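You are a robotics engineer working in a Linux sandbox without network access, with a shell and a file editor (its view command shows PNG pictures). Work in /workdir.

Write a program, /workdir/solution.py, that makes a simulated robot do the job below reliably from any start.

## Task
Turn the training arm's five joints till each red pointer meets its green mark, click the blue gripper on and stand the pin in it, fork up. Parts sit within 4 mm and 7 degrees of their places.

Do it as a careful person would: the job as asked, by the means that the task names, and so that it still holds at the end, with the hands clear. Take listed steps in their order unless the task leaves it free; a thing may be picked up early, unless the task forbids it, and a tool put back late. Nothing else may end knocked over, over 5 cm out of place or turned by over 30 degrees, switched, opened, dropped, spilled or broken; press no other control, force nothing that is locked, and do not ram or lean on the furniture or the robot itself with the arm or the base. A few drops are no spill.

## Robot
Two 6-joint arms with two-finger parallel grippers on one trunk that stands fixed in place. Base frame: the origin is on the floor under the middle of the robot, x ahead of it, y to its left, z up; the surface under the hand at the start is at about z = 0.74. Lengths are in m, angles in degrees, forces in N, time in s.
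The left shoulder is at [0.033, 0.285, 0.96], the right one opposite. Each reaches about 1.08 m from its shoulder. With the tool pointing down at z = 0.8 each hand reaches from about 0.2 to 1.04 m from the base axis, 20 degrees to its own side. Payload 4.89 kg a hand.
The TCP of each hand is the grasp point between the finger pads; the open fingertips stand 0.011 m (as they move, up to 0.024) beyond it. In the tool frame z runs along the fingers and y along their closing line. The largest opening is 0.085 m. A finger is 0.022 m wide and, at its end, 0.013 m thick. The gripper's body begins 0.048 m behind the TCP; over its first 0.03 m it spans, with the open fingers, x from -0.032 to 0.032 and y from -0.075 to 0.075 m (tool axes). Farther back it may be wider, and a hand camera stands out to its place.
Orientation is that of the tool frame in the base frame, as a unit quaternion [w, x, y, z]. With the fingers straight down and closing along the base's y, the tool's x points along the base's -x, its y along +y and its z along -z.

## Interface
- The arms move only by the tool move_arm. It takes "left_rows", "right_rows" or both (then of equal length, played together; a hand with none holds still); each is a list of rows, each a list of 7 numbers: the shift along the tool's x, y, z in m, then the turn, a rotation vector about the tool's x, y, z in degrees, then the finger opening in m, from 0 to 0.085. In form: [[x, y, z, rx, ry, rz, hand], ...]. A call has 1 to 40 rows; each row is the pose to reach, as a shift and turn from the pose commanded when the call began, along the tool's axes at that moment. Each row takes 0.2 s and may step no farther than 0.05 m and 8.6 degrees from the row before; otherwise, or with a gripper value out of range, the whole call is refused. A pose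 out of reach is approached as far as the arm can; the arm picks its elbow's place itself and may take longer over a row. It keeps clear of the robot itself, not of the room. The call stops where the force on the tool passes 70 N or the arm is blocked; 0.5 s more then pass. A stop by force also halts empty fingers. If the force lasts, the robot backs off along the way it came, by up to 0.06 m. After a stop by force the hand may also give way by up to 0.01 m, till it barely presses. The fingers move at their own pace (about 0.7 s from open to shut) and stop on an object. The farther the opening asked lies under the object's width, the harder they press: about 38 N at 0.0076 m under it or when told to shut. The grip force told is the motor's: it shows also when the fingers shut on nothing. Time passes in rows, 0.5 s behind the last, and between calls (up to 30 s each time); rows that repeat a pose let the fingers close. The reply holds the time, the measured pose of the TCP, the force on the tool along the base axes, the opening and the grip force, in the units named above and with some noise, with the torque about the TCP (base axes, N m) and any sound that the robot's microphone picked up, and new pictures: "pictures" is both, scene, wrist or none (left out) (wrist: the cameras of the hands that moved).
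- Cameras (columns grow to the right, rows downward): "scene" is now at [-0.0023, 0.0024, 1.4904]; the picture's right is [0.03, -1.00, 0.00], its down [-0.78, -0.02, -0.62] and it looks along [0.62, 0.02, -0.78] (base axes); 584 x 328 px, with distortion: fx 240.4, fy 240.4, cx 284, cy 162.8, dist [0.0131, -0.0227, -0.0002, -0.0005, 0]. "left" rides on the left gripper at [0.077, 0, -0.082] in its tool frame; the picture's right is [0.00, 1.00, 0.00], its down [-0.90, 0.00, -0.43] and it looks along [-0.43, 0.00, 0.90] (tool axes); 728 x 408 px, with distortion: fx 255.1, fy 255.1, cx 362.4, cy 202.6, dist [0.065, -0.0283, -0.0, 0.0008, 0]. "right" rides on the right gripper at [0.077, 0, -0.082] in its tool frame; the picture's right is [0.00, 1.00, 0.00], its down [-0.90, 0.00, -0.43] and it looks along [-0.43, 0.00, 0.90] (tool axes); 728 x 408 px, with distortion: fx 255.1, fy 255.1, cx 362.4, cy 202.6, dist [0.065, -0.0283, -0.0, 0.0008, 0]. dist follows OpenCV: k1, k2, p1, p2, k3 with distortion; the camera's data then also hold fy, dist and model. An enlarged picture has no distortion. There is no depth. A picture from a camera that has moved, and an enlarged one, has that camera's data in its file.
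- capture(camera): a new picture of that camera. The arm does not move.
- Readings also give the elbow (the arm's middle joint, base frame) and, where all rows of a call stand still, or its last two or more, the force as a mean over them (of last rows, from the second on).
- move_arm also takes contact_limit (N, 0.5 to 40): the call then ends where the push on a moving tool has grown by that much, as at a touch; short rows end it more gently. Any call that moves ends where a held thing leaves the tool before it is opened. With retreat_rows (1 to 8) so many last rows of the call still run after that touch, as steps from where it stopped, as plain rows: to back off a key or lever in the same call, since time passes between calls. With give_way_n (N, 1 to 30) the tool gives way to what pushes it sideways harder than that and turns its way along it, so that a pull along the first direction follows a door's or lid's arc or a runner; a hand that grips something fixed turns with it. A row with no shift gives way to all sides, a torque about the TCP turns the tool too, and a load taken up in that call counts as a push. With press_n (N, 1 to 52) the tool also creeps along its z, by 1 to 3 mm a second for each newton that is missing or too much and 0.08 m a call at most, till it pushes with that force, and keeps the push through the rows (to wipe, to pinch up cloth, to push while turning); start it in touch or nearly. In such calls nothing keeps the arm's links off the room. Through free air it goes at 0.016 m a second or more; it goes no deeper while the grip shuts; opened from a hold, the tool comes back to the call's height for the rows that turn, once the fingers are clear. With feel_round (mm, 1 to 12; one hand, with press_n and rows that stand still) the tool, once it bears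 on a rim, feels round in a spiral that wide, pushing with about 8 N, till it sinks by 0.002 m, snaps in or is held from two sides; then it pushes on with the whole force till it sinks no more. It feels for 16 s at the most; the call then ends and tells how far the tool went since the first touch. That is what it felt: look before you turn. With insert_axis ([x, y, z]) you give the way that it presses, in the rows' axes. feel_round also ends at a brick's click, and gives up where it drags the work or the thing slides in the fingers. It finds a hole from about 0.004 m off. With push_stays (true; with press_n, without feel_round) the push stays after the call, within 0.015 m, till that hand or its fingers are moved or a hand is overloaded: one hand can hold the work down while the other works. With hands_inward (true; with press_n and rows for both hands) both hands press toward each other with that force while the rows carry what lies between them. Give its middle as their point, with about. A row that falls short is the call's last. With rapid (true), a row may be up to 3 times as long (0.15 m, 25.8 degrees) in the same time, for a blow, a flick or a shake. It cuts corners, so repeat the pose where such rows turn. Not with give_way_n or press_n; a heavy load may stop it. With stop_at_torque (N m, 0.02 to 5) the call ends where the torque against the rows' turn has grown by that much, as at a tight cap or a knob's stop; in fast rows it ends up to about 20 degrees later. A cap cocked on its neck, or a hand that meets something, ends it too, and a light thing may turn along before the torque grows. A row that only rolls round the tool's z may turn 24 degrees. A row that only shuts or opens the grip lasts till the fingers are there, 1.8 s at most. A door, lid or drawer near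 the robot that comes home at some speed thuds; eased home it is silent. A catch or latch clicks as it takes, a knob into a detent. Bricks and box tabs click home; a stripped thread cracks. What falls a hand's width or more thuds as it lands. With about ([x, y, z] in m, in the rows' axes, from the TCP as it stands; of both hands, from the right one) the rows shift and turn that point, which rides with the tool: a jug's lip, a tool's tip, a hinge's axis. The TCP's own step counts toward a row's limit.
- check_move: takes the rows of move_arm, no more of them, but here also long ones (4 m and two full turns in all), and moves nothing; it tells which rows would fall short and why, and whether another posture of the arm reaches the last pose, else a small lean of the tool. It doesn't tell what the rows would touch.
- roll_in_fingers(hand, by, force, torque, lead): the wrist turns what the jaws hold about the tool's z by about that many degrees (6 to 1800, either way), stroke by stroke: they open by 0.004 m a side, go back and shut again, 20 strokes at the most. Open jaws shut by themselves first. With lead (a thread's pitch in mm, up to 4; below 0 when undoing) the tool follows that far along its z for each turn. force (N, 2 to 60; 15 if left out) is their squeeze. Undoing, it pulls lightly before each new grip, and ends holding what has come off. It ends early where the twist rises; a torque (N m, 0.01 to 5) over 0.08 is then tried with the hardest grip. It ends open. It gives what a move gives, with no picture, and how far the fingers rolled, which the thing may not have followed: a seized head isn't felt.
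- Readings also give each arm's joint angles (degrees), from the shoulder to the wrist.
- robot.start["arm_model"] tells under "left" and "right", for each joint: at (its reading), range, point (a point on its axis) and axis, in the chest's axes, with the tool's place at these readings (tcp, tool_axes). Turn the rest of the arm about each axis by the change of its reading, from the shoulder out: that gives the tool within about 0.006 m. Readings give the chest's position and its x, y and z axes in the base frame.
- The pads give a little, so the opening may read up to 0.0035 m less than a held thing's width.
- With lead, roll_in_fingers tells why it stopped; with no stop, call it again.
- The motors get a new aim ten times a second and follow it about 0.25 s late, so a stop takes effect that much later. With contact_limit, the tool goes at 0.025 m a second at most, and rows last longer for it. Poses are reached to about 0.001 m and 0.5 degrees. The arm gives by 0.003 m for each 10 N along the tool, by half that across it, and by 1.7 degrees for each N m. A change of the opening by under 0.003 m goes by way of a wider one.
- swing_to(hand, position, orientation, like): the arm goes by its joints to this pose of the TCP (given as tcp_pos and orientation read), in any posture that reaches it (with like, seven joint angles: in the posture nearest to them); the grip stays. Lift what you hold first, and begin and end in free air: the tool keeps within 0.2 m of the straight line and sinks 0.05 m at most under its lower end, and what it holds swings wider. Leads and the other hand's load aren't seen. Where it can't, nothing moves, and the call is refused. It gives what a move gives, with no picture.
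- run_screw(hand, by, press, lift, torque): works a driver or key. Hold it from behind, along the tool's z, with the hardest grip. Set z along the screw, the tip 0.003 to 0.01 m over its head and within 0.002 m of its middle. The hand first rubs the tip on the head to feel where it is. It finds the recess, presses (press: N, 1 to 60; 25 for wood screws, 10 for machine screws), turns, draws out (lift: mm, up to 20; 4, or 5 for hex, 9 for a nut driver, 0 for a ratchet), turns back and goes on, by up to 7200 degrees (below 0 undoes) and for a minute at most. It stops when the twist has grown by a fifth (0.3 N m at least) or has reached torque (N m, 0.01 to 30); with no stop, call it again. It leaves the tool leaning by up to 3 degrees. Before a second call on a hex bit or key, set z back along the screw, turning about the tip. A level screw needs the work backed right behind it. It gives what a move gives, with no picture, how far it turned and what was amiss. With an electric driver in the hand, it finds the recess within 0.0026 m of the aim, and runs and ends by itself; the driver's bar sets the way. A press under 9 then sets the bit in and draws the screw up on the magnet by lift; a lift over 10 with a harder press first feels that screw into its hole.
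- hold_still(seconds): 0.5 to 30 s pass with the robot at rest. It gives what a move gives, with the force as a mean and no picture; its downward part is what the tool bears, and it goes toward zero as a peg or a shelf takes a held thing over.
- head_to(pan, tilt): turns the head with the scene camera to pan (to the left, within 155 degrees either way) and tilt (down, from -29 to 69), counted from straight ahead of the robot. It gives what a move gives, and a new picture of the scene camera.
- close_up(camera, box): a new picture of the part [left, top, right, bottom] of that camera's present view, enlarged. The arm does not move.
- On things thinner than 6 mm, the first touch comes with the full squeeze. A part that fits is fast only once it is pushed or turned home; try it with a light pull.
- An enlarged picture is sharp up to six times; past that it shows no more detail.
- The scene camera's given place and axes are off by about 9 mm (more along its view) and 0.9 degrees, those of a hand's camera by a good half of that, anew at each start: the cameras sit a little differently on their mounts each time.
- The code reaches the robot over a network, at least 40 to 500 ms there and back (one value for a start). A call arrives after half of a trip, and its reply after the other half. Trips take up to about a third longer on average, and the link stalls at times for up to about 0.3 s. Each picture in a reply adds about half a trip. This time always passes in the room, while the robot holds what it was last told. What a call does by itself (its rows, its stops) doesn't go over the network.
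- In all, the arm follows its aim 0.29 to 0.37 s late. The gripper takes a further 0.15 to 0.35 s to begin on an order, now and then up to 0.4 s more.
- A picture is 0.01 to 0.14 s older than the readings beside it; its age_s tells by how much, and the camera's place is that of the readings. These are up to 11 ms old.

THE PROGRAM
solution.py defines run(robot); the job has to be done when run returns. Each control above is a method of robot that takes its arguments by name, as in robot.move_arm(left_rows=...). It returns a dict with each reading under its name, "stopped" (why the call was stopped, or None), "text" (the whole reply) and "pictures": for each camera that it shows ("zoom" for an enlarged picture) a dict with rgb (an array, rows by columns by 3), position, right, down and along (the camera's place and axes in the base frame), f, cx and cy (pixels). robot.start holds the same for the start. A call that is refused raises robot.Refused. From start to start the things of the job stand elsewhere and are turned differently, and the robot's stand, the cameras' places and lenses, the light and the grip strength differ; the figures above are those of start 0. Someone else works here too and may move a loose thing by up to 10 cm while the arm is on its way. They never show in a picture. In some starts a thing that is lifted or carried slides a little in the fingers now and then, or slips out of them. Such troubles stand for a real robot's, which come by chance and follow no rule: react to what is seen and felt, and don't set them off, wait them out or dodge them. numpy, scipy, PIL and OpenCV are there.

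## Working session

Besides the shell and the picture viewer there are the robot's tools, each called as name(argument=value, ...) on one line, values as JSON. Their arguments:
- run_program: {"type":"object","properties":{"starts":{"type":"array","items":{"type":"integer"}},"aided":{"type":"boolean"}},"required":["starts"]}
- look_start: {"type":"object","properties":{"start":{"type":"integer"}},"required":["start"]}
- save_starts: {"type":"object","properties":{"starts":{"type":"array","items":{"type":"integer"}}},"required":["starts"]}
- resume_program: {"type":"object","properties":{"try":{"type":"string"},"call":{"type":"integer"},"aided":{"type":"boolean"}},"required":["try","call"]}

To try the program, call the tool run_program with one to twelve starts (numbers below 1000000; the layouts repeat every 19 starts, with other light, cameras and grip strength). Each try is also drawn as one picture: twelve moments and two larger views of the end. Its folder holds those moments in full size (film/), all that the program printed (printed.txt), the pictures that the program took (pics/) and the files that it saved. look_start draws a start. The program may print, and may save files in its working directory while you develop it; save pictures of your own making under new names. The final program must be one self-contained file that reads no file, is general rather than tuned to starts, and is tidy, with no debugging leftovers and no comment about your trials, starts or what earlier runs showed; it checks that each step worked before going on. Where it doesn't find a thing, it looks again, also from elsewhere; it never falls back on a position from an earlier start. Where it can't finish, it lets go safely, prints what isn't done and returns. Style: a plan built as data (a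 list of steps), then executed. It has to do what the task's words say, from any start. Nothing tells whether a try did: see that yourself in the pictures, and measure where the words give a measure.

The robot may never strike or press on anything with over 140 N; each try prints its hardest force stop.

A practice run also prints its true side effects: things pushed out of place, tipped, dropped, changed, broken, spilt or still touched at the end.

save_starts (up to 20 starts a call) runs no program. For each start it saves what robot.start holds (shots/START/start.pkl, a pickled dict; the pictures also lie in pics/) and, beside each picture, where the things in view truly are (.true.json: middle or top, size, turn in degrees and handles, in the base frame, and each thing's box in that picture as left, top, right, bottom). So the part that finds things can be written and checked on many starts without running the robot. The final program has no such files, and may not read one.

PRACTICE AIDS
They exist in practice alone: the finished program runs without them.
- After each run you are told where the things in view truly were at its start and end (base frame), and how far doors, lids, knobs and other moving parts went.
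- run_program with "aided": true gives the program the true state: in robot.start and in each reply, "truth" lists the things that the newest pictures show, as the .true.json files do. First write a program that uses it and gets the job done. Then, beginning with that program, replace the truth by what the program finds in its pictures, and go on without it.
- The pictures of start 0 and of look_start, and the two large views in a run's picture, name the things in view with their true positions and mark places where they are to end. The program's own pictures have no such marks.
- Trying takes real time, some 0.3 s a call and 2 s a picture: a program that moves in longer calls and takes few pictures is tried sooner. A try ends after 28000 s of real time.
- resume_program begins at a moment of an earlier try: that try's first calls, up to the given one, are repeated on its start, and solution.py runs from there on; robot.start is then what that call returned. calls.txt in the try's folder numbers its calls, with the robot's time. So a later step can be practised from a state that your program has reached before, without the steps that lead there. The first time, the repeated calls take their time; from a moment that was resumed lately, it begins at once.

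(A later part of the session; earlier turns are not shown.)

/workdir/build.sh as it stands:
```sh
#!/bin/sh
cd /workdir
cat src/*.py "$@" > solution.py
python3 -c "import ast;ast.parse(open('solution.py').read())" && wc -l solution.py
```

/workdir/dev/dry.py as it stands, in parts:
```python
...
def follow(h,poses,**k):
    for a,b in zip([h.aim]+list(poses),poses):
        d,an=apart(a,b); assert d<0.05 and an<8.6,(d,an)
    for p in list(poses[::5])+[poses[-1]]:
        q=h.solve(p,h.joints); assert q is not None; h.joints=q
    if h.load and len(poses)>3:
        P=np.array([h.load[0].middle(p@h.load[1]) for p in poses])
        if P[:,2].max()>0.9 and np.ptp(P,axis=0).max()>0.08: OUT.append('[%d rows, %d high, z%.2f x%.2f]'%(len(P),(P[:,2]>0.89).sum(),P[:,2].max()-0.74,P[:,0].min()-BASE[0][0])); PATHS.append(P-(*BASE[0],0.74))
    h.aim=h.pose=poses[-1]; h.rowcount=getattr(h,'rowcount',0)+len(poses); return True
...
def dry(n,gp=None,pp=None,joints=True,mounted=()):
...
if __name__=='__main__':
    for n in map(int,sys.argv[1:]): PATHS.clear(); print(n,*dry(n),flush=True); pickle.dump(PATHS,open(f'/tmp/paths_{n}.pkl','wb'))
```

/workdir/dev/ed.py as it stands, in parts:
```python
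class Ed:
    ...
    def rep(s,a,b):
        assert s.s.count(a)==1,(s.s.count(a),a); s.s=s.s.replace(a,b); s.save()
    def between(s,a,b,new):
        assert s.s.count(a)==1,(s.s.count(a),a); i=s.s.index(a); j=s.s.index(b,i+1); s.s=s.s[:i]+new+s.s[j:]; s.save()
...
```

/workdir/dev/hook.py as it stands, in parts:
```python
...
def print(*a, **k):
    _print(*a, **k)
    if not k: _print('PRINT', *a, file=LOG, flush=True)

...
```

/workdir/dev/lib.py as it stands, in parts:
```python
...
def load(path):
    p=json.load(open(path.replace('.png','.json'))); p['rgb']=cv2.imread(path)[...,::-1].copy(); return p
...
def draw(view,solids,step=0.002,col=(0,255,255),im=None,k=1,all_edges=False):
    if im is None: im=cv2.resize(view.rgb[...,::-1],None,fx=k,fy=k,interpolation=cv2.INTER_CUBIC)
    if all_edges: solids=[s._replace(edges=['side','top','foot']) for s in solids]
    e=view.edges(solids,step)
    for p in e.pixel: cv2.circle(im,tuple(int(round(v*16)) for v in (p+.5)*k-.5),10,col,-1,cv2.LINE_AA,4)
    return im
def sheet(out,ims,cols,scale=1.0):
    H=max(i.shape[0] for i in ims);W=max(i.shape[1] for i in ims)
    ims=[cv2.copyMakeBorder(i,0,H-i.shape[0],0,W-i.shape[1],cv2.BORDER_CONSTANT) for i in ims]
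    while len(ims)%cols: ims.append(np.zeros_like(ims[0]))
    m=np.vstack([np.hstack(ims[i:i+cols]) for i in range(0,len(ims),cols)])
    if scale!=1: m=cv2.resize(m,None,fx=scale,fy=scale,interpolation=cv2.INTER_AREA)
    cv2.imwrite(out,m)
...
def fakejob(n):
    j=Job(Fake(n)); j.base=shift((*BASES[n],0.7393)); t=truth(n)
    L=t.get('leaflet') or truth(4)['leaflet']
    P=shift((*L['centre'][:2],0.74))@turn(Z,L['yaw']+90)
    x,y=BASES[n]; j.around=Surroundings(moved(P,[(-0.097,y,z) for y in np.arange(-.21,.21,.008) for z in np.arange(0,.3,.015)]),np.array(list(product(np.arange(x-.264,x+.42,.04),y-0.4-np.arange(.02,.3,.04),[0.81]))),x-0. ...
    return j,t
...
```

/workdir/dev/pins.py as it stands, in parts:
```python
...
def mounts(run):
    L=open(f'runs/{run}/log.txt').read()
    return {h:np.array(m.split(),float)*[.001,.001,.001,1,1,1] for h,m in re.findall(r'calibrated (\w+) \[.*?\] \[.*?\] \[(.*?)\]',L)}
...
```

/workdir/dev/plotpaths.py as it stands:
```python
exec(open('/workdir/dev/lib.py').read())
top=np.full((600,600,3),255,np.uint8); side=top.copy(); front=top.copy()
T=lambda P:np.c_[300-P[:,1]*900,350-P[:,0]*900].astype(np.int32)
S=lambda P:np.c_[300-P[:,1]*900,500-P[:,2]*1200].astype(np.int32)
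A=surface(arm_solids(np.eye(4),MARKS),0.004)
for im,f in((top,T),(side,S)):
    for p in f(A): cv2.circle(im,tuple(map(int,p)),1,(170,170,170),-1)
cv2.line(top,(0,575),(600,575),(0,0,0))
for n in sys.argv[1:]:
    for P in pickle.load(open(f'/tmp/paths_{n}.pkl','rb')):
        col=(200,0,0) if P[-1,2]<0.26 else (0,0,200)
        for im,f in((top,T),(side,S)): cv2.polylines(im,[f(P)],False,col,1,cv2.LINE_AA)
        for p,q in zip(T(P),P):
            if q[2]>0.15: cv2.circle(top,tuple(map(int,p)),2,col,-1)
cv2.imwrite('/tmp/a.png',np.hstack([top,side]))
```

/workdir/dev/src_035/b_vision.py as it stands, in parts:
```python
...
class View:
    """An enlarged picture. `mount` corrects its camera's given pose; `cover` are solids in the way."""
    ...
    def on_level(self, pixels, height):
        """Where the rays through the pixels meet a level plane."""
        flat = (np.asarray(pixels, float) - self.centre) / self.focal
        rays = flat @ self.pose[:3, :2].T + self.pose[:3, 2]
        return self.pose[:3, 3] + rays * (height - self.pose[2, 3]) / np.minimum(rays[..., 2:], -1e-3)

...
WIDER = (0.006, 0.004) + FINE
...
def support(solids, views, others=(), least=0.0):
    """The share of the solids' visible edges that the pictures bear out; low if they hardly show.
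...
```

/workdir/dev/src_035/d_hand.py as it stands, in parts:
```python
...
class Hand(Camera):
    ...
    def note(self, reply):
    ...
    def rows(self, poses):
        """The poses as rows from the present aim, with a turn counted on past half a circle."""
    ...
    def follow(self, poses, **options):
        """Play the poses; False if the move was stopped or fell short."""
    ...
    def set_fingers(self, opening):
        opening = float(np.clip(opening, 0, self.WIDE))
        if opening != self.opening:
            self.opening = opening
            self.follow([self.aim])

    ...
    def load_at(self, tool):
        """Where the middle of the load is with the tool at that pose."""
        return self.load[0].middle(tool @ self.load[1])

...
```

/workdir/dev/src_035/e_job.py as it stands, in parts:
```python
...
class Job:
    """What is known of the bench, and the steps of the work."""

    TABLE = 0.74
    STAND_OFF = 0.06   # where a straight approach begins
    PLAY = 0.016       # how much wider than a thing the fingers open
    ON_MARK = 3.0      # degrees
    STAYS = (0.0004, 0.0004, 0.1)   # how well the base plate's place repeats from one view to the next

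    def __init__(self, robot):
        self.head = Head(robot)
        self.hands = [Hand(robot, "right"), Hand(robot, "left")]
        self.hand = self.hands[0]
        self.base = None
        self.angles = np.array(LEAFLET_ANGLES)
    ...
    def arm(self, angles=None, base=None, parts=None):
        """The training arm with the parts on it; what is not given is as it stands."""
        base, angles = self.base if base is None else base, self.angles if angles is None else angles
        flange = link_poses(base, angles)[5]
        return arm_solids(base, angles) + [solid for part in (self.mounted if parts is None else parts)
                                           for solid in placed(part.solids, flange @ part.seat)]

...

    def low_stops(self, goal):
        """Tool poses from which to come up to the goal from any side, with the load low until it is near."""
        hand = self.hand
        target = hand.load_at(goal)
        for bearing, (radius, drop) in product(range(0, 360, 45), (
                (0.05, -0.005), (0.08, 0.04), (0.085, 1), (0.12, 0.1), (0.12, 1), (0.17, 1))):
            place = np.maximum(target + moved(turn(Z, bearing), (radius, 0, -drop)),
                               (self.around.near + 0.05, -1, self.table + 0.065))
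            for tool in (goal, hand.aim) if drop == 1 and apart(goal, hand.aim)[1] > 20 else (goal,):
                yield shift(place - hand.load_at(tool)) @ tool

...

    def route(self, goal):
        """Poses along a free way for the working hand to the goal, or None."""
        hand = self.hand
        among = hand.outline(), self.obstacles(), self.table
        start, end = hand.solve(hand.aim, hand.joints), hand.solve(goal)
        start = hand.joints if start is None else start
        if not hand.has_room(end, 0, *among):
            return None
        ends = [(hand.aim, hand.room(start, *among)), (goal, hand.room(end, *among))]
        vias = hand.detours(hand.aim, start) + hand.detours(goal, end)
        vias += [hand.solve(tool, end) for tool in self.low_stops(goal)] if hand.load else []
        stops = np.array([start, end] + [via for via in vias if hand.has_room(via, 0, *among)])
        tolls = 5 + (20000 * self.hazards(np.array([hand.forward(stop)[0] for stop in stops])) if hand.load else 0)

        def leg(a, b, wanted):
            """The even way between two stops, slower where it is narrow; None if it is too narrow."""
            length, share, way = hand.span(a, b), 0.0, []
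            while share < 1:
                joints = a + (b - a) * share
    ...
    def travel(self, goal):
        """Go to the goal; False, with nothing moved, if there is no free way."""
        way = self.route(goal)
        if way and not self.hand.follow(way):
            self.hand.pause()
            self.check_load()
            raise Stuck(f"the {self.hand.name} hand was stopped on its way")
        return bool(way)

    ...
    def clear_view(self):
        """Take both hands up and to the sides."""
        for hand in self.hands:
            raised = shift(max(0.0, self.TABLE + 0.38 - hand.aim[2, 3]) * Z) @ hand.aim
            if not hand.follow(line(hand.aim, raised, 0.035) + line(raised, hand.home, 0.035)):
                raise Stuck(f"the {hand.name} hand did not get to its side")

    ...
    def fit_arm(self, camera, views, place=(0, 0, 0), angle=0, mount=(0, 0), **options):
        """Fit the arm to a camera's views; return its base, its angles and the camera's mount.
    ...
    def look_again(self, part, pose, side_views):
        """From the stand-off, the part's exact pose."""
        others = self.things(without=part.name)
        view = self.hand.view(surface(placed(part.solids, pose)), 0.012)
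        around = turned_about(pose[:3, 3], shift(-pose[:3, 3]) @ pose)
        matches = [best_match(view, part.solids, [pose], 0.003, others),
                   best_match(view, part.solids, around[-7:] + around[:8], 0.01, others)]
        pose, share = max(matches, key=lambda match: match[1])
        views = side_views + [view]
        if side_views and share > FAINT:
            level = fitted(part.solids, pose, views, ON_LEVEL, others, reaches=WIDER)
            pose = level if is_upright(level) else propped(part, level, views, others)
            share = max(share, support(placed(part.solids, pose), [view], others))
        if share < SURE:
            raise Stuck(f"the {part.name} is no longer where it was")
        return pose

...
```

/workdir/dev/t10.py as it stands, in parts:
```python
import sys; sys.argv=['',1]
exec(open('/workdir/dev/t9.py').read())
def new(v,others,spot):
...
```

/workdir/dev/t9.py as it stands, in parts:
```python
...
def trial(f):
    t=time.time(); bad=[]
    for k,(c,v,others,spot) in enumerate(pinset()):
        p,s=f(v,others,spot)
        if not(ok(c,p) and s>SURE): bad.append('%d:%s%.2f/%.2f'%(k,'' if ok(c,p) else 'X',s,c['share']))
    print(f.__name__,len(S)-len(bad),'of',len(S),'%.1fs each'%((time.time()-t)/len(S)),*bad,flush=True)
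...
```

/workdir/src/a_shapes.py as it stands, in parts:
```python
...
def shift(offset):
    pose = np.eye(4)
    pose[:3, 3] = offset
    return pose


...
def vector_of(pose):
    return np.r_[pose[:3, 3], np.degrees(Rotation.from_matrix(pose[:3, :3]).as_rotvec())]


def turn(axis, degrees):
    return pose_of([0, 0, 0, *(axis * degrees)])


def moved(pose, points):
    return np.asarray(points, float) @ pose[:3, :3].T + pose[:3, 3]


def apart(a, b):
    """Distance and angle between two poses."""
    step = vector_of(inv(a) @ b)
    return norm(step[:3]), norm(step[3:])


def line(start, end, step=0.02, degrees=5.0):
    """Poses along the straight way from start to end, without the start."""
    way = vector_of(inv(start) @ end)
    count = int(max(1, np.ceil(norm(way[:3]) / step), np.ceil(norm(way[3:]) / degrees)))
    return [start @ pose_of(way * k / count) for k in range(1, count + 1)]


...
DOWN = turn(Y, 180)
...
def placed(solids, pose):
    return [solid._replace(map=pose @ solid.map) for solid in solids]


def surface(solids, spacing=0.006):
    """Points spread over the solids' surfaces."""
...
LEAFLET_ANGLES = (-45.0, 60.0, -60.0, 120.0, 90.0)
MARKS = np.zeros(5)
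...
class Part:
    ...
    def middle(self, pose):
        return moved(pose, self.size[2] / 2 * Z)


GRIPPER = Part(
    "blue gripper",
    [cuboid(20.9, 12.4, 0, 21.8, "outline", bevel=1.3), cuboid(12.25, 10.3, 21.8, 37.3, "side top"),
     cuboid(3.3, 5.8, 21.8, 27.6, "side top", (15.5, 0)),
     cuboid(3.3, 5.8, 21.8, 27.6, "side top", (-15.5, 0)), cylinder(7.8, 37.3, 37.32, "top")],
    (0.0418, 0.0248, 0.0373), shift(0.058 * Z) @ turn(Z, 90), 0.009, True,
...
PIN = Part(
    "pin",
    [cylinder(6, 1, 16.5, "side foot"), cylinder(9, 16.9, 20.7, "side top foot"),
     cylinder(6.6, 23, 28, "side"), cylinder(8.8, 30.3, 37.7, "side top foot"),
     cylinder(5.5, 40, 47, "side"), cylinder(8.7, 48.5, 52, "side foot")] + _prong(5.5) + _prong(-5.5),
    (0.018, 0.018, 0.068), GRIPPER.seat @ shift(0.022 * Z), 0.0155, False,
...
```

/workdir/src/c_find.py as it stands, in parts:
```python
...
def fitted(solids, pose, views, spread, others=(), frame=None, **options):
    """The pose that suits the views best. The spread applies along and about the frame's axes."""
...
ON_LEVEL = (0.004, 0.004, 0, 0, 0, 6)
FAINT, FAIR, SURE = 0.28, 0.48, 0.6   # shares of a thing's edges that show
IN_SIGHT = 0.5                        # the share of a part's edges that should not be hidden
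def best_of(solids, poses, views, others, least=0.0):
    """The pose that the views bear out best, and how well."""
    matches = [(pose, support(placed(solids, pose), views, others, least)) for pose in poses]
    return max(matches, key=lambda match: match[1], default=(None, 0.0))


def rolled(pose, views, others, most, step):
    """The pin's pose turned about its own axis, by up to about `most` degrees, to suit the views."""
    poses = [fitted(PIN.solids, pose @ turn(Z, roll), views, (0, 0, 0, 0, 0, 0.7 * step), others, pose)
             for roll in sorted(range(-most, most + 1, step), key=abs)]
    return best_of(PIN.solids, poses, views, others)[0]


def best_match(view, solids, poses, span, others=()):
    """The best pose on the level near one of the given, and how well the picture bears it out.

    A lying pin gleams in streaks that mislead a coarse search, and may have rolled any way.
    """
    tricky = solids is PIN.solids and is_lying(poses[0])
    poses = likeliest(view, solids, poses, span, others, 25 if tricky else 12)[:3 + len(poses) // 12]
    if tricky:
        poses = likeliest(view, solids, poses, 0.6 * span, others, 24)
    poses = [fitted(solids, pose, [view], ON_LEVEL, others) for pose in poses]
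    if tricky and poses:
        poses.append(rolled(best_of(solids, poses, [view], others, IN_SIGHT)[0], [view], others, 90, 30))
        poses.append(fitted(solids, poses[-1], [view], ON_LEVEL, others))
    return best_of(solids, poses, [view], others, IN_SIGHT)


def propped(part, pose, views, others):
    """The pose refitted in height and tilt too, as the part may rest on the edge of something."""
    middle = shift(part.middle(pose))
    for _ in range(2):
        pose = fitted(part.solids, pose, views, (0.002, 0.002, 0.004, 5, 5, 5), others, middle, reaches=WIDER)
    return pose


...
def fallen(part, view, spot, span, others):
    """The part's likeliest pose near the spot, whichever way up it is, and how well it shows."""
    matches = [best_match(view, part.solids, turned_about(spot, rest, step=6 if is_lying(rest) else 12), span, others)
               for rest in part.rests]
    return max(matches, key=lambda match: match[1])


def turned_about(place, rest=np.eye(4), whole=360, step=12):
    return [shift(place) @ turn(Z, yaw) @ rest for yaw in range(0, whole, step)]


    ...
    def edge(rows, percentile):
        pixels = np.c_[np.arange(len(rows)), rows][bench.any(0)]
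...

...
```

```bash
cd /workdir; cat > dev/mounts.py <<'E'
exec(open('/workdir/dev/st.py').read())
def zooms(run): return {int(f.split('/')[-1].split('_')[0]):f for f in glob.glob(f'/workdir/runs/{run}/pics/*_zoom.png')}
def mount_from(run,nums,n,angles,parts=()):
    Zs=zooms(run); views=[View(load(Zs[k]),np.zeros(6)) for k in nums]
    j,_=fakejob(n%19); j.angles=np.array(angles,float); j.mounted=list(parts); h=j.hand
    j.base=j.fit_arm(h,views[:1],(0.015,0.015,2),spans=(0.04,0.012))[0]
    j.base,_,h.mount=j.fit_arm(h,views[::2],(0.01,0.01,2),0,(0.005,0.5),spans=(0.02,0.008))
    j.base,j.angles,h.mount=j.fit_arm(h,views,(0.005,0.005,1),2,(0.003,0.5))
    return j,support(j.arm(),views)
E
cat > /tmp/t1.py <<'E'
exec(open('/workdir/dev/mounts.py').read())
run='035_start122'; Zs=zooms(run)
first=[k for k in sorted(Zs) if k<45 and load(Zs[k])['rgb'].shape[1]>600]; print(first)
out=[]
for nums,ang,parts in ((first,LEAFLET_ANGLES,()),([334,335,340,341,347,348],MARKS,[GRIPPER])):
    j,s=mount_from(run,nums,122,ang,parts); print(s,vector_of(j.base),j.hand.mount); out.append((j.base,j.hand.mount))
pickle.dump(out,open('/tmp/m122.pkl','wb'))
for base,m in out:
  for k in (391,403,408,413):
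    v=View(load(Zs[k]),m); spot=v.on_level(np.array([364,204.]),0.749); spot[2]=base[2,3]
    p,s=fallen(PIN,v,spot,0.02,[]); print(k,'%.2f'%s,PIN.middle(p),p[:3,2],'roll %.0f'%np.degrees(np.arctan2(p[2,1],p[2,0])))
E
OMP_NUM_THREADS=1 python3 /tmp/t1.py
```

```text
[14, 15, 21, 22, 28, 29, 35, 36]
0.8257026692593248 [ 0.805 -0.16   0.74   0.     0.     0.212] [ 0.     0.001 -0.005 -0.01  -0.18   0.078]
0.8337918054147966 [ 0.805 -0.159  0.738  0.     0.     0.339] [-0.004 -0.004  0.004 -0.268 -0.095  0.477]
391 0.58 [0.587 0.106 0.749] [ 0.999 -0.036  0.   ] roll 90
403 0.60 [0.591 0.107 0.749] [ 0.998 -0.069  0.   ] roll 64
408 0.49 [0.585 0.109 0.749] [-0.994  0.106  0.   ] roll 98
413 0.52 [0.589 0.109 0.749] [ 0.994 -0.112  0.   ] roll 90
391 0.50 [0.589 0.1   0.747] [-1.     0.024  0.   ] roll 92
403 0.76 [0.587 0.106 0.747] [ 0.998 -0.071  0.   ] roll 66
408 0.79 [0.587 0.106 0.747] [ 0.997 -0.076  0.   ] roll 65
413 0.57 [0.586 0.107 0.747] [ 0.999 -0.047  0.   ] roll 90
```

```bash
cd /workdir; cat > /tmp/t2.py <<'E'
exec(open('/workdir/dev/mounts.py').read())
run='035_start122'; Zs=zooms(run); (b0,m0),(b1,m1)=pickle.load(open('/tmp/m122.pkl','rb'))
def rl(p): return np.degrees(np.arctan2(p[2,1],p[2,0]))
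ims=[]
for f,side,k in ((391,(403,408),413),(435,(449,454),459),(486,(500,505),510)):
    v=View(load(Zs[f]),m0); spot=v.on_level(np.array([364,204.]),0.749); spot[2]=b0[2,3]
    pose,s=fallen(PIN,v,spot,0.02,[]); print('found %.2f'%s,PIN.middle(pose),'roll %.0f'%rl(pose))
    sv=[View(load(Zs[i]),m1) for i in side]; view=View(load(Zs[k]),m1); views=sv+[view]; others=[]; part=PIN
    around = turned_about(pose[:3, 3], shift(-pose[:3, 3]) @ pose)
    matches = [best_match(view, part.solids, [pose], 0.003, others),best_match(view, part.solids, around[-7:] + around[:8], 0.01, others)]
    pose, share = max(matches, key=lambda match: match[1]); print(' match %.2f'%share,PIN.middle(pose),'roll %.0f'%rl(pose))
    level = fitted(part.solids, pose, views, ON_LEVEL, others, reaches=WIDER)
    for name,p in (('old',propped(part, level, views, others)),('new',propped(part, rolled(level,views,others,90,15), views, others))):
        print('  ',name,PIN.middle(p),p[:3,2],'roll %.0f'%rl(p),np.array([support(placed(PIN.solids,p),[w]) for w in views]))
    ims+=[draw(w,placed(PIN.solids,p),0.001) for w in views]
sheet('/tmp/a.png',ims[:6],3,0.75)
E
OMP_NUM_THREADS=1 python3 /tmp/t2.py
```

```text
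found 0.58 [0.587 0.106 0.749] roll 90
 match 0.60 [0.585 0.107 0.749] roll 90
   old [0.587 0.106 0.747] [ 0.997 -0.081 -0.012] roll 74 [0.693 0.704 0.366]
   new [0.587 0.106 0.747] [ 0.997 -0.071 -0.001] roll 169 [0.606 0.675 0.413]
found 0.59 [0.587 0.106 0.749] roll 90
 match 0.62 [0.585 0.106 0.749] roll 88
   old [0.586 0.106 0.747] [ 0.997 -0.081 -0.011] roll 72 [0.719 0.748 0.426]
   new [0.587 0.106 0.747] [ 0.997 -0.071  0.   ] roll 168 [0.606 0.679 0.392]
found 0.76 [0.586 0.105 0.749] roll 67
 match 0.74 [0.585 0.106 0.749] roll 65
   old [0.587 0.106 0.747] [ 0.997 -0.071 -0.007] roll 65 [0.784 0.807 0.429]
   new [0.587 0.106 0.747] [ 0.997 -0.071 -0.007] roll 65 [0.791 0.811 0.429]
```

View /tmp/a.png

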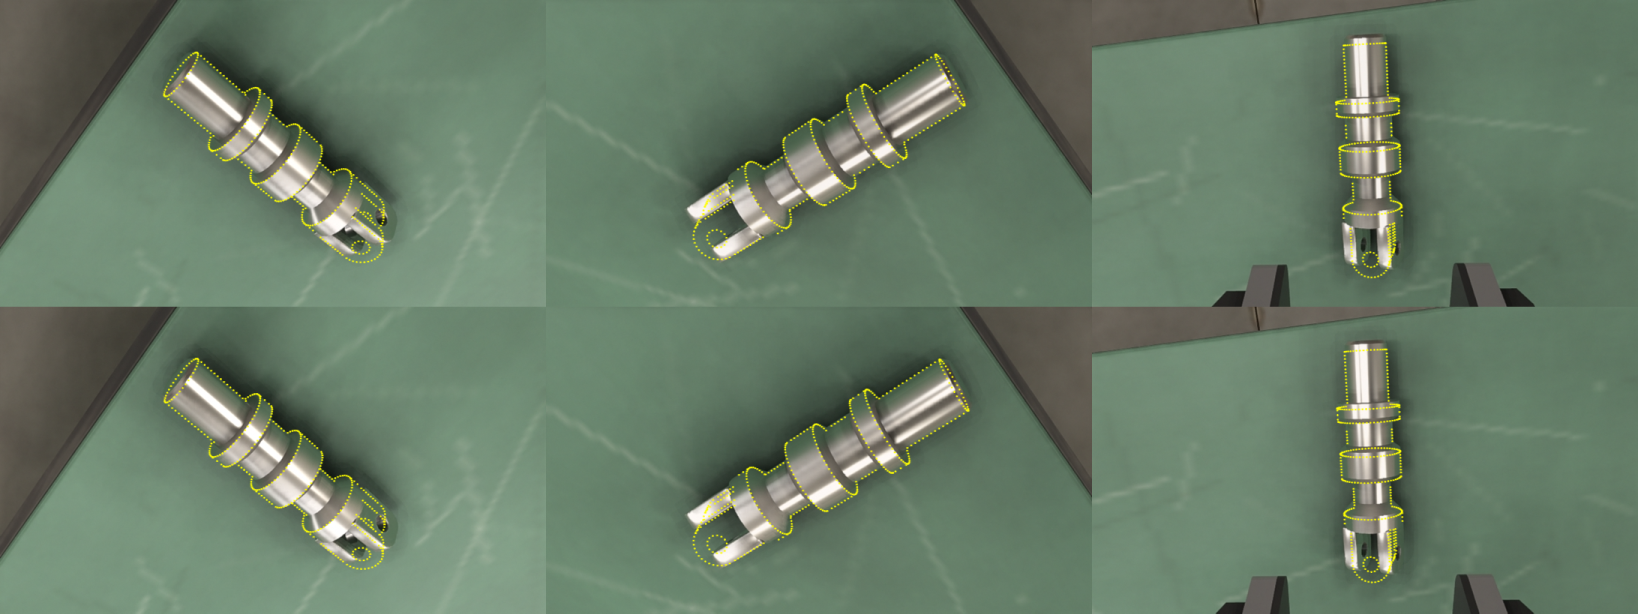

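```bash
cd /workdir; ls dev/*.py dev/*.pkl | tr '\n' ' '; python3 - <<'E'
exec(open('/workdir/dev/ed.py').read())
e=Ed('src/c_find.py')
e.rep("""        poses.append(rolled(best_of(solids, poses, [view], others, IN_SIGHT)[0], [view], others, 90, 30))
        poses.append(fitted(solids, poses[-1], [view], ON_LEVEL, others))
""","""        pose = best_of(solids, poses, [view], others, IN_SIGHT)[0]
        lengthwise = shift(PIN.middle(pose)) @ turn(Z, np.degrees(np.arctan2(pose[1, 2], pose[0, 2])))
        poses += [fitted(solids, pose @ turn(Z, roll), [view], (0.003, 0.003, 0, 15, 0, 5), others, lengthwise)
                  for roll in range(0, 180, 26)]
""")
e=Ed('src/e_job.py')
e.rep("""            share = max(share, support(placed(part.solids, pose), [view], others))
""","""            share = max(share, *(support(placed(part.solids, pose), some, others) for some in ([view], views)))
""")
E
sed -i "s/,('new',propped(part, rolled(level,views,others,90,15), views, others)))/,)/" /tmp/t2.py; OMP_NUM_THREADS=1 python3 /tmp/t2.py
```

```text
dev/base.py dev/drops.py dev/dry.py dev/drydrop.py dev/drymove.py dev/e1.py dev/e2.py dev/e3.py dev/e4.py dev/e5.py dev/e6.py dev/e7.py dev/e8.py dev/early.py dev/ed.py dev/fit.py dev/g2.py dev/g3.py dev/geo.py dev/grset.pkl dev/heldcases.py dev/hook.py dev/kin.py dev/lib.py dev/mkgr.py dev/mkpins.py dev/mont.py dev/mounts.py dev/pins.py dev/pinset.pkl dev/plotpaths.py dev/resume.py dev/scatrep.py dev/scatter.py dev/st.py dev/sup.py dev/t1.py dev/t10.py dev/t11.py dev/t2.py dev/t3.py dev/t4.py dev/t5.py dev/t6.py dev/t7.py dev/t8.py dev/t9.py dev/wallcheck.py dev/wallprep.pkl dev/wallprep.py dev/x.pkl found 0.74 [0.587 0.105 0.749] roll 66
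 match 0.75 [0.585 0.106 0.749] roll 66
   old [0.587 0.106 0.747] [ 0.997 -0.072 -0.007] roll 65 [0.752 0.8   0.457]
found 0.72 [0.587 0.105 0.749] roll 66
 match 0.77 [0.585 0.106 0.749] roll -114
   old [0.586 0.106 0.747] [ 0.997 -0.073 -0.007] roll -115 [0.763 0.806 0.456]
found 0.74 [0.586 0.105 0.749] roll 65
 match 0.73 [0.585 0.106 0.749] roll 65
   old [0.587 0.106 0.747] [ 0.997 -0.071 -0.007] roll 65 [0.784 0.804 0.429]
```

```bash
cd /workdir; grep -l pinset dev/*.py; cat dev/mkpins.py | head -30; for f in $(grep -l pinset dev/*.py | grep -v mkpins); do echo "-- $f"; cat $f; done
```

```text
dev/mkpins.py
dev/t11.py
dev/t9.py
exec(open('/workdir/dev/st.py').read())
import re
C=[('022_start14',(.563,.073,.754),(-.1,.99,-.1)),('022_start16',(.515,.068,.749),(-.91,-.4,0)),('022_start16',(.454,.14,.749),(.03,1,0)),
('022_start18',(.336,-.023,.749),(-.79,.61,0)),('022_start18',(.344,-.092,.749),(-.08,-1,0)),('027_start40',(.533,.293,.749),(.91,.42,0)),
('029_start14',(.637,.104,.749),(.5,-.87,0)),('029_start14',(.575,-.255,.749),(-1,0,0)),('029_start14',(.559,-.251,.749),(-1,0,0)),
('029_start14',(.643,-.096,.749),(.97,.24,0)),('029_start14',(.643,-.096,.749),(-.97,-.24,0)),('029_start16',(.548,.153,.749),(.65,-.76,0)),('029_start16',(.459,-.3,.749),(-.06,-1,0)),('029_start4',(.694,-.152,.749),(.956,.29,0))]
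out=[]
for run,c,ax in C:
    n=max(int(f.split('_')[-1][:-4]) for f in glob.glob(f'/workdir/runs/{run}/state_*.pkl')); j=state(run,n)
    j.loose.pop('pin',None); got=0
    for f in pics_at(run,c,j):
        p=load(f)
        if p['rgb'].shape[1]<600: continue
        best=(0,)
        for h in j.hands:
            if h.base is None: continue
            j.base=h.base; others=j.things()
            v=View(p,h.mount,placed(finger_solids(0.085),camera_pose(p)@inv(h.eye)))
            t=shift(c)@turn(Z,np.degrees(np.arctan2(ax[1],ax[0])))@turn(Y,90-np.degrees(np.arcsin(ax[2])))@shift((0,0,-0.034))
            q=fitted(PIN.solids,t,[v],ON_LEVEL,others)
            s=support(placed(PIN.solids,q),[v],others,IN_SIGHT)
            if s>0.45:
                q=rolled(q,[v],others,90,30); s=support(placed(PIN.solids,q),[v],others,IN_SIGHT)
                if s>best[0] and norm(PIN.middle(q)-c)<0.003: best=(s,dict(run=run,f=f,mount=h.mount,cover=[tuple(x) for x in v.cover],others=[tuple(x) for x in others],pose=q,table=j.table,share=s))
        if best[0]>0.55:
            out.append(best[1]); got+=1; print(run,f.split('/')[-1],'%.2f'%best[0],end='; ')
            if got==3: break
    print()
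pickle.dump(out,open('/workdir/dev/pinset.pkl','wb')); print(len(out))
-- dev/t11.py
exec(open('/workdir/dev/lib.py').read())
import time
S=pickle.load(open('/workdir/dev/grset.pkl','rb'))
def pinset():
    rng=np.random.default_rng(0)
    for c in S:
        v=View(load(c['f']),c['mount'],[Solid(*x) for x in c['cover']])
        spot=np.r_[GRIPPER.middle(c['pose'])[:2]+rng.uniform(-.013,.013,2),c['table']]
        yield c,v,[Solid(*x) for x in c['others']],spot
def ok(c,p): return p is not None and norm(GRIPPER.middle(p)-GRIPPER.middle(c['pose']))<0.003 and p[:3,2]@c['pose'][:3,2]>0.98
def trial(f):
    t=time.time(); bad=[]
    for k,(c,v,others,spot) in enumerate(pinset()):
        p,s=f(v,others,spot)
        if not(ok(c,p) and s>SURE): bad.append('%d:%s%.2f/%.2f'%(k,'' if ok(c,p) else 'X',s,c['share']))
    print(f.__name__,len(S)-len(bad),'of',len(S),'%.1fs each'%((time.time()-t)/len(S)),*bad,flush=True)
def now(v,others,spot):
    return best_match(v,GRIPPER.solids,[pose for rest in GRIPPER.rests for pose in turned_about(spot,rest)],0.02,others)

def new(v,others,spot):
    p,s=fallen(GRIPPER,v,spot,0.02,others)
    if FAINT<s<SURE: return best_of(GRIPPER.solids,[propped(GRIPPER,p,[v],others)],[v],others,IN_SIGHT)
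    return p,s
trial(new)
-- dev/t9.py
exec(open('/workdir/dev/lib.py').read())
import time
S=pickle.load(open('/workdir/dev/pinset.pkl','rb'))
def pinset():
    rng=np.random.default_rng(0)
    for c in S:
        v=View(load(c['f']),c['mount'],[Solid(*x) for x in c['cover']])
        spot=np.r_[PIN.middle(c['pose'])[:2]+rng.uniform(-.013,.013,2),c['table']]
        yield c,v,[Solid(*x) for x in c['others']],spot
def ok(c,p): return p is not None and norm(PIN.middle(p)-PIN.middle(c['pose']))<0.003 and p[:3,2]@c['pose'][:3,2]>0.98
def trial(f):
    t=time.time(); bad=[]
    for k,(c,v,others,spot) in enumerate(pinset()):
        p,s=f(v,others,spot)
        if not(ok(c,p) and s>SURE): bad.append('%d:%s%.2f/%.2f'%(k,'' if ok(c,p) else 'X',s,c['share']))
    print(f.__name__,len(S)-len(bad),'of',len(S),'%.1fs each'%((time.time()-t)/len(S)),*bad,flush=True)
def now(v,others,spot):
    return best_match(v,PIN.solids,[pose for rest in PIN.rests for pose in turned_about(spot,rest)],0.02,others)
if len(sys.argv)==1: trial(now)
```

```bash
cd /workdir; export OMP_NUM_THREADS=1; cat > /tmp/t3.py <<'E'
import sys
old=len(sys.argv)>1
src=open('/workdir/dev/t9.py').read().replace("if len(sys.argv)==1: trial(now)","")
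if old: src=src.replace("open('/workdir/dev/lib.py').read()","open('/workdir/dev/lib.py').read().replace('/src/','/dev/src_035/')")
exec(src)
def new(v,others,spot):
    p,s=fallen(PIN,v,spot,0.02,others)
    if FAINT<s<SURE: return best_of(PIN.solids,[propped(PIN,p,[v],others)],[v],others,IN_SIGHT)
    return p,s
trial(new)
E
(python3 /tmp/t3.py old | sed 's/^/OLD /') & python3 /tmp/t3.py; wait
```

```text
new 36 of 39 7.0s each 0:X0.67/0.72 1:X0.48/0.59 2:X0.50/0.57
OLD new 36 of 39 7.1s each 0:X0.65/0.72 1:X0.48/0.59 2:X0.56/0.57
```

```bash
cd /workdir; python3 - <<'E'
exec(open('/workdir/dev/ed.py').read())
e=Ed('src/e_job.py')
e.between('    def low_stops(self, goal):','    def route(self, goal):','''    def carry_stops(self, goal):
        """Tool poses by which to take the load in from the bench's edge, and up to the goal from any side."""
        hand = self.hand
        target = hand.load_at(goal)
        yield from (shift(inward * X) @ hand.aim for inward in (0.12, 0.18))
        for bearing, (radius, drop) in product(range(0, 360, 45), (
                (0.05, -0.005), (0.08, 0.04), (0.085, 1), (0.12, 0.1), (0.12, 1), (0.17, 1), (0.23, 0))):
            place = np.maximum(target + moved(turn(Z, bearing), (radius, 0, -drop)),
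                               (self.around.near + 0.09, -1, self.table + 0.065))
            for tool in (goal, hand.aim) if drop == 1 and apart(goal, hand.aim)[1] > 20 else (goal,):
                yield shift(place - hand.load_at(tool)) @ tool

    def hazards(self, tools):
        """For the straight way between any two tool poses, its length times the harm of dropping the load there.

        That grows with the height, over the training arm and most of all near the bench's edge.
        """
        places = np.array([self.hand.load_at(tool) for tool in tools])
        ways = np.linspace(places[:, None], places, 11)
        height, inside = ways[..., 2] - self.table, np.maximum(ways[..., 0] - self.around.near, 0)
        over_arm = KDTree(surface(self.arm())[:, :2]).query(ways[..., :2], distance_upper_bound=0.035)[0] < 1
        harm = 0.02 + 0.6 * height ** 2 + 0.08 * over_arm + 0.45 * np.exp(-inside / (0.045 + 0.15 * np.abs(height)))
        turns = np.arccos(np.clip((np.einsum("aij,bij->ab", tools[:, :3, :3], tools[:, :3, :3]) - 1) / 2, -1, 1))
        return harm.mean(0) * np.hypot(norm(ways[-1] - ways[0], axis=2), 0.1 * turns)

''')
e.rep("self.low_stops(goal)","self.carry_stops(goal)")
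e.rep('''        way = self.route(goal)
        if way and not''','''        way = self.route(goal)
        if way and self.hand.load:
            way = [pose for a, b in zip([self.hand.aim, *way], way) for pose in line(a, b, self.CARRY_STEP, 8)]
        if way and not''')
e.rep('''    ON_MARK = 3.0 ''','''    CARRY_STEP = 0.014  # per row; what slips from a slow hand is not thrown
    ON_MARK = 3.0 ''')
e=Ed('dev/dry.py')
e.rep("""OUT.append('[%d rows, %d high, z%.2f x%.2f]'%(len(P),(P[:,2]>0.89).sum(),P[:,2].max()-0.74,P[:,0].min()-BASE[0][0]))""",
"""OUT.append('[%d rows, %d high, z%.2f x%.2f risk %.0f]'%(len(P),(P[:,2]>0.89).sum(),P[:,2].max()-0.74,P[:,0].min()-BASE[0][0],1000*(0.45*np.exp(-(P[1:,0]-BASE[0][0]+0.264)/(0.045+0.15*(P[1:,2]-0.74)))*norm(np.diff(P,axis=0),axis=1)).sum()))""")
e.rep("PATHS.clear(); print(n,*dry(n),flush=True)","PATHS.clear(); print(n,*dry(n,joints=not os.environ.get('NOJ')),flush=True)")
e.rep("import time\n","import time,os\n")
E
cat > dev/risk.py <<'E'
import pickle,sys,numpy as np
R=[]
for n in range(19):
    Ps=pickle.load(open(f'/tmp/paths_{n}.pkl','rb'))
    R.append([(lambda P,d:(1000*(0.45*np.exp(-(P[1:,0]+0.264)/(0.045+0.15*P[1:,2]))*d).sum(),100*d.sum()))(P,np.linalg.norm(np.diff(P,axis=0),axis=1)) for P in Ps[-2:]])
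R=np.array(R); print('gripper risk,len',R[:,0].mean(0).round(1),'pin',R[:,1].mean(0).round(1)); print(R[:,:,0].T.round().astype(int))
E
python3 dev/risk.py; export OMP_NUM_THREADS=1; (time (seq 0 18 | NOJ=1 xargs -P 2 -n 1 python3 dev/dry.py)) 2>&1 | cut -c1-260 | sort -n; python3 dev/plotpaths.py $(seq 0 18); python3 dev/risk.py
```

```text
gripper risk,len [38.2 46. ] pin [17.4 36. ]
[[55 18 16 43 49 34 50 42 29 46 20 55 51 29 44 27 28 54 36]
 [24 19 11 17 17 23 12 23 16 17 16 18 16 21 17 18 12 17 18]]

0 True r0/25 [40 rows, 28 high, z0.25 x-0.17 risk 33] >0| r15/18 [44 rows, 27 high, z0.29 x-0.17 risk 16] >15| rows 411 21s
real	4m17.876s
sys	0m1.953s
user	8m24.693s
1 True r15/42 [41 rows, 22 high, z0.25 x-0.12 risk 8] >15| r0/18 [40 rows, 28 high, z0.29 x-0.12 risk 12] >0| rows 395 12s
2 True r30/42 [30 rows, 20 high, z0.25 x-0.12 risk 13] >30| r0/18 [36 rows, 27 high, z0.29 x-0.12 risk 10] >0| rows 415 17s
3 True r15/42 [57 rows, 38 high, z0.25 x-0.12 risk 10] >15| l0/18 [30 rows, 22 high, z0.29 x-0.12 risk 11] >0| rows 425 19s
4 True r0/25 [53 rows, 40 high, z0.25 x-0.12 risk 26] >0| NOVIEW(0.27, 20, 8) l0/18 [36 rows, 26 high, z0.29 x-0.12 risk 10] >0| rows 461 23s
5 True r30/42 [54 rows, 44 high, z0.27 x-0.12 risk 13] >30| l0/18 [46 rows, 25 high, z0.29 x-0.15 risk 15] >0| rows 485 31s
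6 True r8/24 r15/42 [88 rows, 60 high, z0.34 x-0.16 risk 47] ASIDE[ 0.43 -0.31]1 r8/24 r15/42 [44 rows, 35 high, z0.26 x-0.12 risk 23] >15| r0/18 [32 rows, 24 high, z0.29 x-0.12 risk 11] >0| rows 736 140s
7 True r15/25 [35 rows, 22 high, z0.25 x-0.19 risk 31] >15| r0/18 [52 rows, 23 high, z0.29 x-0.15 risk 13] >0| rows 397 20s
8 True r15/42 [37 rows, 24 high, z0.25 x-0.17 risk 29] >15| NOVIEW(0.27, 20, 8) l0/18 [36 rows, 25 high, z0.29 x-0.12 risk 10] >0| rows 411 17s
9 True r0/42 [41 rows, 30 high, z0.25 x-0.17 risk 34] >0| r0/18 [33 rows, 25 high, z0.29 x-0.12 risk 10] >0| rows 395 16s
10 True r0/25 [62 rows, 40 high, z0.25 x-0.12 risk 9] >0| r0/18 [31 rows, 23 high, z0.29 x-0.12 risk 10] >0| rows 378 14s
11 True r0/25 [55 rows, 37 high, z0.25 x-0.12 risk 25] >0| r0/18 [38 rows, 27 high, z0.29 x-0.12 risk 11] >0| rows 393 25s
12 True r0/25 [54 rows, 40 high, z0.25 x-0.12 risk 24] >0| l0/18 [34 rows, 25 high, z0.29 x-0.12 risk 10] >0| rows 437 21s
13 True r30/25 [35 rows, 23 high, z0.24 x-0.17 risk 28] >30| r0/18 [39 rows, 27 high, z0.29 x-0.12 risk 13] >0| rows 418 22s
14 True r15/42 [55 rows, 32 high, z0.25 x-0.17 risk 34] >15| r0/18 [33 rows, 24 high, z0.29 x-0.12 risk 10] >0| rows 403 25s
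15 True l30/42 [29 rows, 18 high, z0.25 x-0.18 risk 26] >30| l0/18 [31 rows, 22 high, z0.29 x-0.12 risk 12] >0| rows 432 18s
16 True r15/42 [31 rows, 18 high, z0.25 x-0.18 risk 28] >15| r0/18 [36 rows, 27 high, z0.29 x-0.12 risk 11] >0| rows 366 16s
17 True r0/25 [46 rows, 36 high, z0.25 x-0.12 risk 25] >0| r0/18 [37 rows, 28 high, z0.29 x-0.12 risk 10] >0| rows 391 22s
18 True r30/42 [51 rows, 19 high, z0.25 x-0.17 risk 31] >30| r0/18 [38 rows, 26 high, z0.29 x-0.12 risk 11] >0| rows 396 18s
gripper risk,len [23.6 40.6] pin [11.4 36.2]
[[33  8 13 10 26 13 23 31 29 34  9 25 24 28 34 26 28 25 31]
 [16 12 10 11 10 15 11 13 10 10 10 11 10 13 10 12 11 10 11]]
```

View /tmp/a.png

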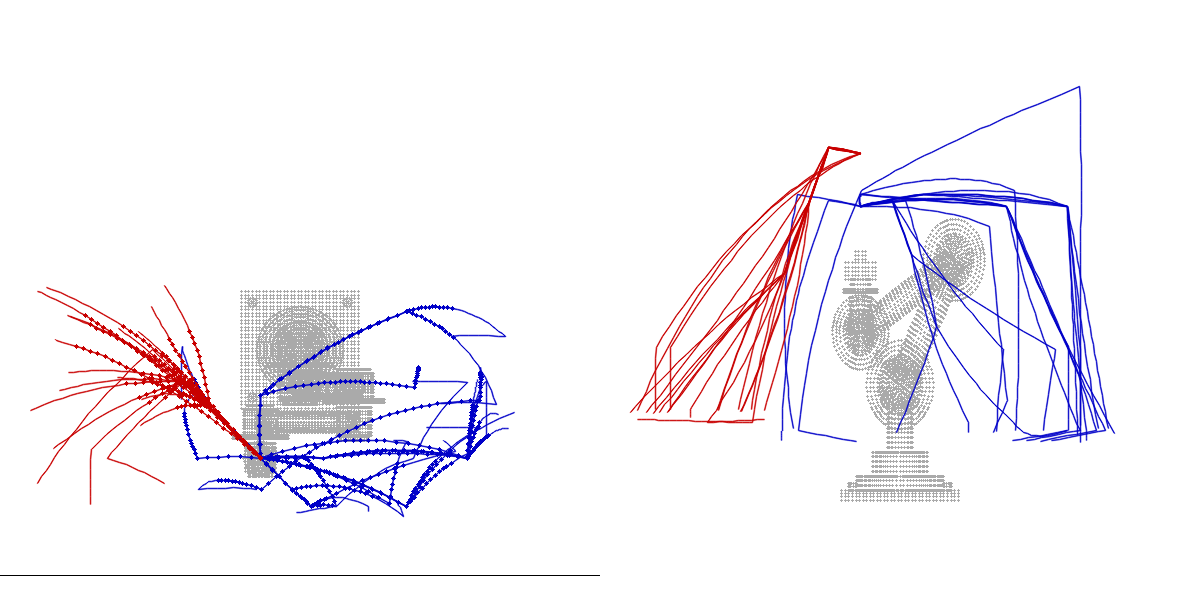

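```bash
cd /workdir; cat > dev/scatter2.py <<'E'

# ======================= experiment: let the blue gripper go on purpose, measure how far it goes
import json
def run(robot):
    job = Job(robot); job.clear_view(); h = job.hands[0]
    T = {k['name']: k for k in robot.start['truth']}
    T.update({k['name']: k for k in robot.head_to(pan=0, tilt=50)['truth']})
    tx, ty = T['training arm turret']['centre'][:2]; block = np.array(T['black pin block']['centre'][:2])
    spot = np.array([tx + 0.08, ty + 0.46]); rng = np.random.default_rng(); out = open('scatter.txt', 'w')
    def go(p, step=0.045): return h.follow(line(h.aim, p, step, 8))
    def up(z=1.0): h.aim[2, 3] < z - 0.01 and go(shift((z - h.aim[2, 3]) * Z) @ h.aim)
    def at(x, y, z): return shift((x, y, z))
    name = 'blue gripper'; k = T[name]; c = np.array(k['centre'])
    h.set_fingers(0.05); g = at(c[0], c[1], 0.772) @ turn(Z, (k['yaw']) % 180 - 180 * (k['yaw'] % 180 > 90)) @ DOWN
    go(shift(0.3 * Z) @ g); go(g, 0.02); h.set_fingers(0); go(shift(0.33 * Z) @ g, 0.03); go(at(*spot, 1.1) @ DOWN)
    for z in [z for _ in range(9) for z in rng.permutation((0.065, 0.15, 0.25))]:
        v = 0.07; way = rng.choice([1, -1]) * np.array([0, 1.0, 0]); P = at(*spot, 0.74 + z + 0.013) @ DOWN
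        start = shift(-4 * 0.2 * v * way) @ P
        if h.width > 0.008: go(start, 0.03)
        tag = 'drop' if h.width > 0.008 else 'empty'
        if tag == 'drop':
            poses = [shift(i * 0.2 * v * way) @ start for i in range(1, 9)]; rows = h.rows(poses)
            for r in rows[4:]: r[6] = 0.085
            h.note(robot.move_arm(right_rows=rows)); h.aim = poses[-1]; h.opening = 0.085
        h.set_fingers(0.085); go(at(spot[0] - 0.08, spot[1], 1.08) @ turn(Y, 20) @ DOWN)
        r = robot.capture(camera='right'); k = ([k for k in r['truth'] if k['name'] == name] or [None])[0]
        print(json.dumps(dict(tag=tag, z=z, v=v, way=way[1], d=k and (np.array(k['centre'][:2]) - spot).round(3).tolist(), k=k and [k['centre'][2], k['tilt'], k['yaw']])), file=out, flush=True)
        if k is None: break
        c = np.array(k['centre'])
        if c[2] < 0.7 or norm(c[:2] - block) < 0.1 or not ty + 0.32 < c[1] < ty + 0.66 or c[0] > tx + 0.33: break
        yaw = (k['yaw'] + 45) % 90 - 45
        g = at(c[0], c[1], 0.769) @ turn(Z, yaw) @ DOWN
        go(shift(0.06 * Z) @ g); h.follow(line(h.aim, g, 0.02)); h.set_fingers(0); go(shift(0.06 * Z) @ h.aim, 0.02)
    up()
E
./build.sh dev/scatter2.py
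```

```text
1902 solution.py
```

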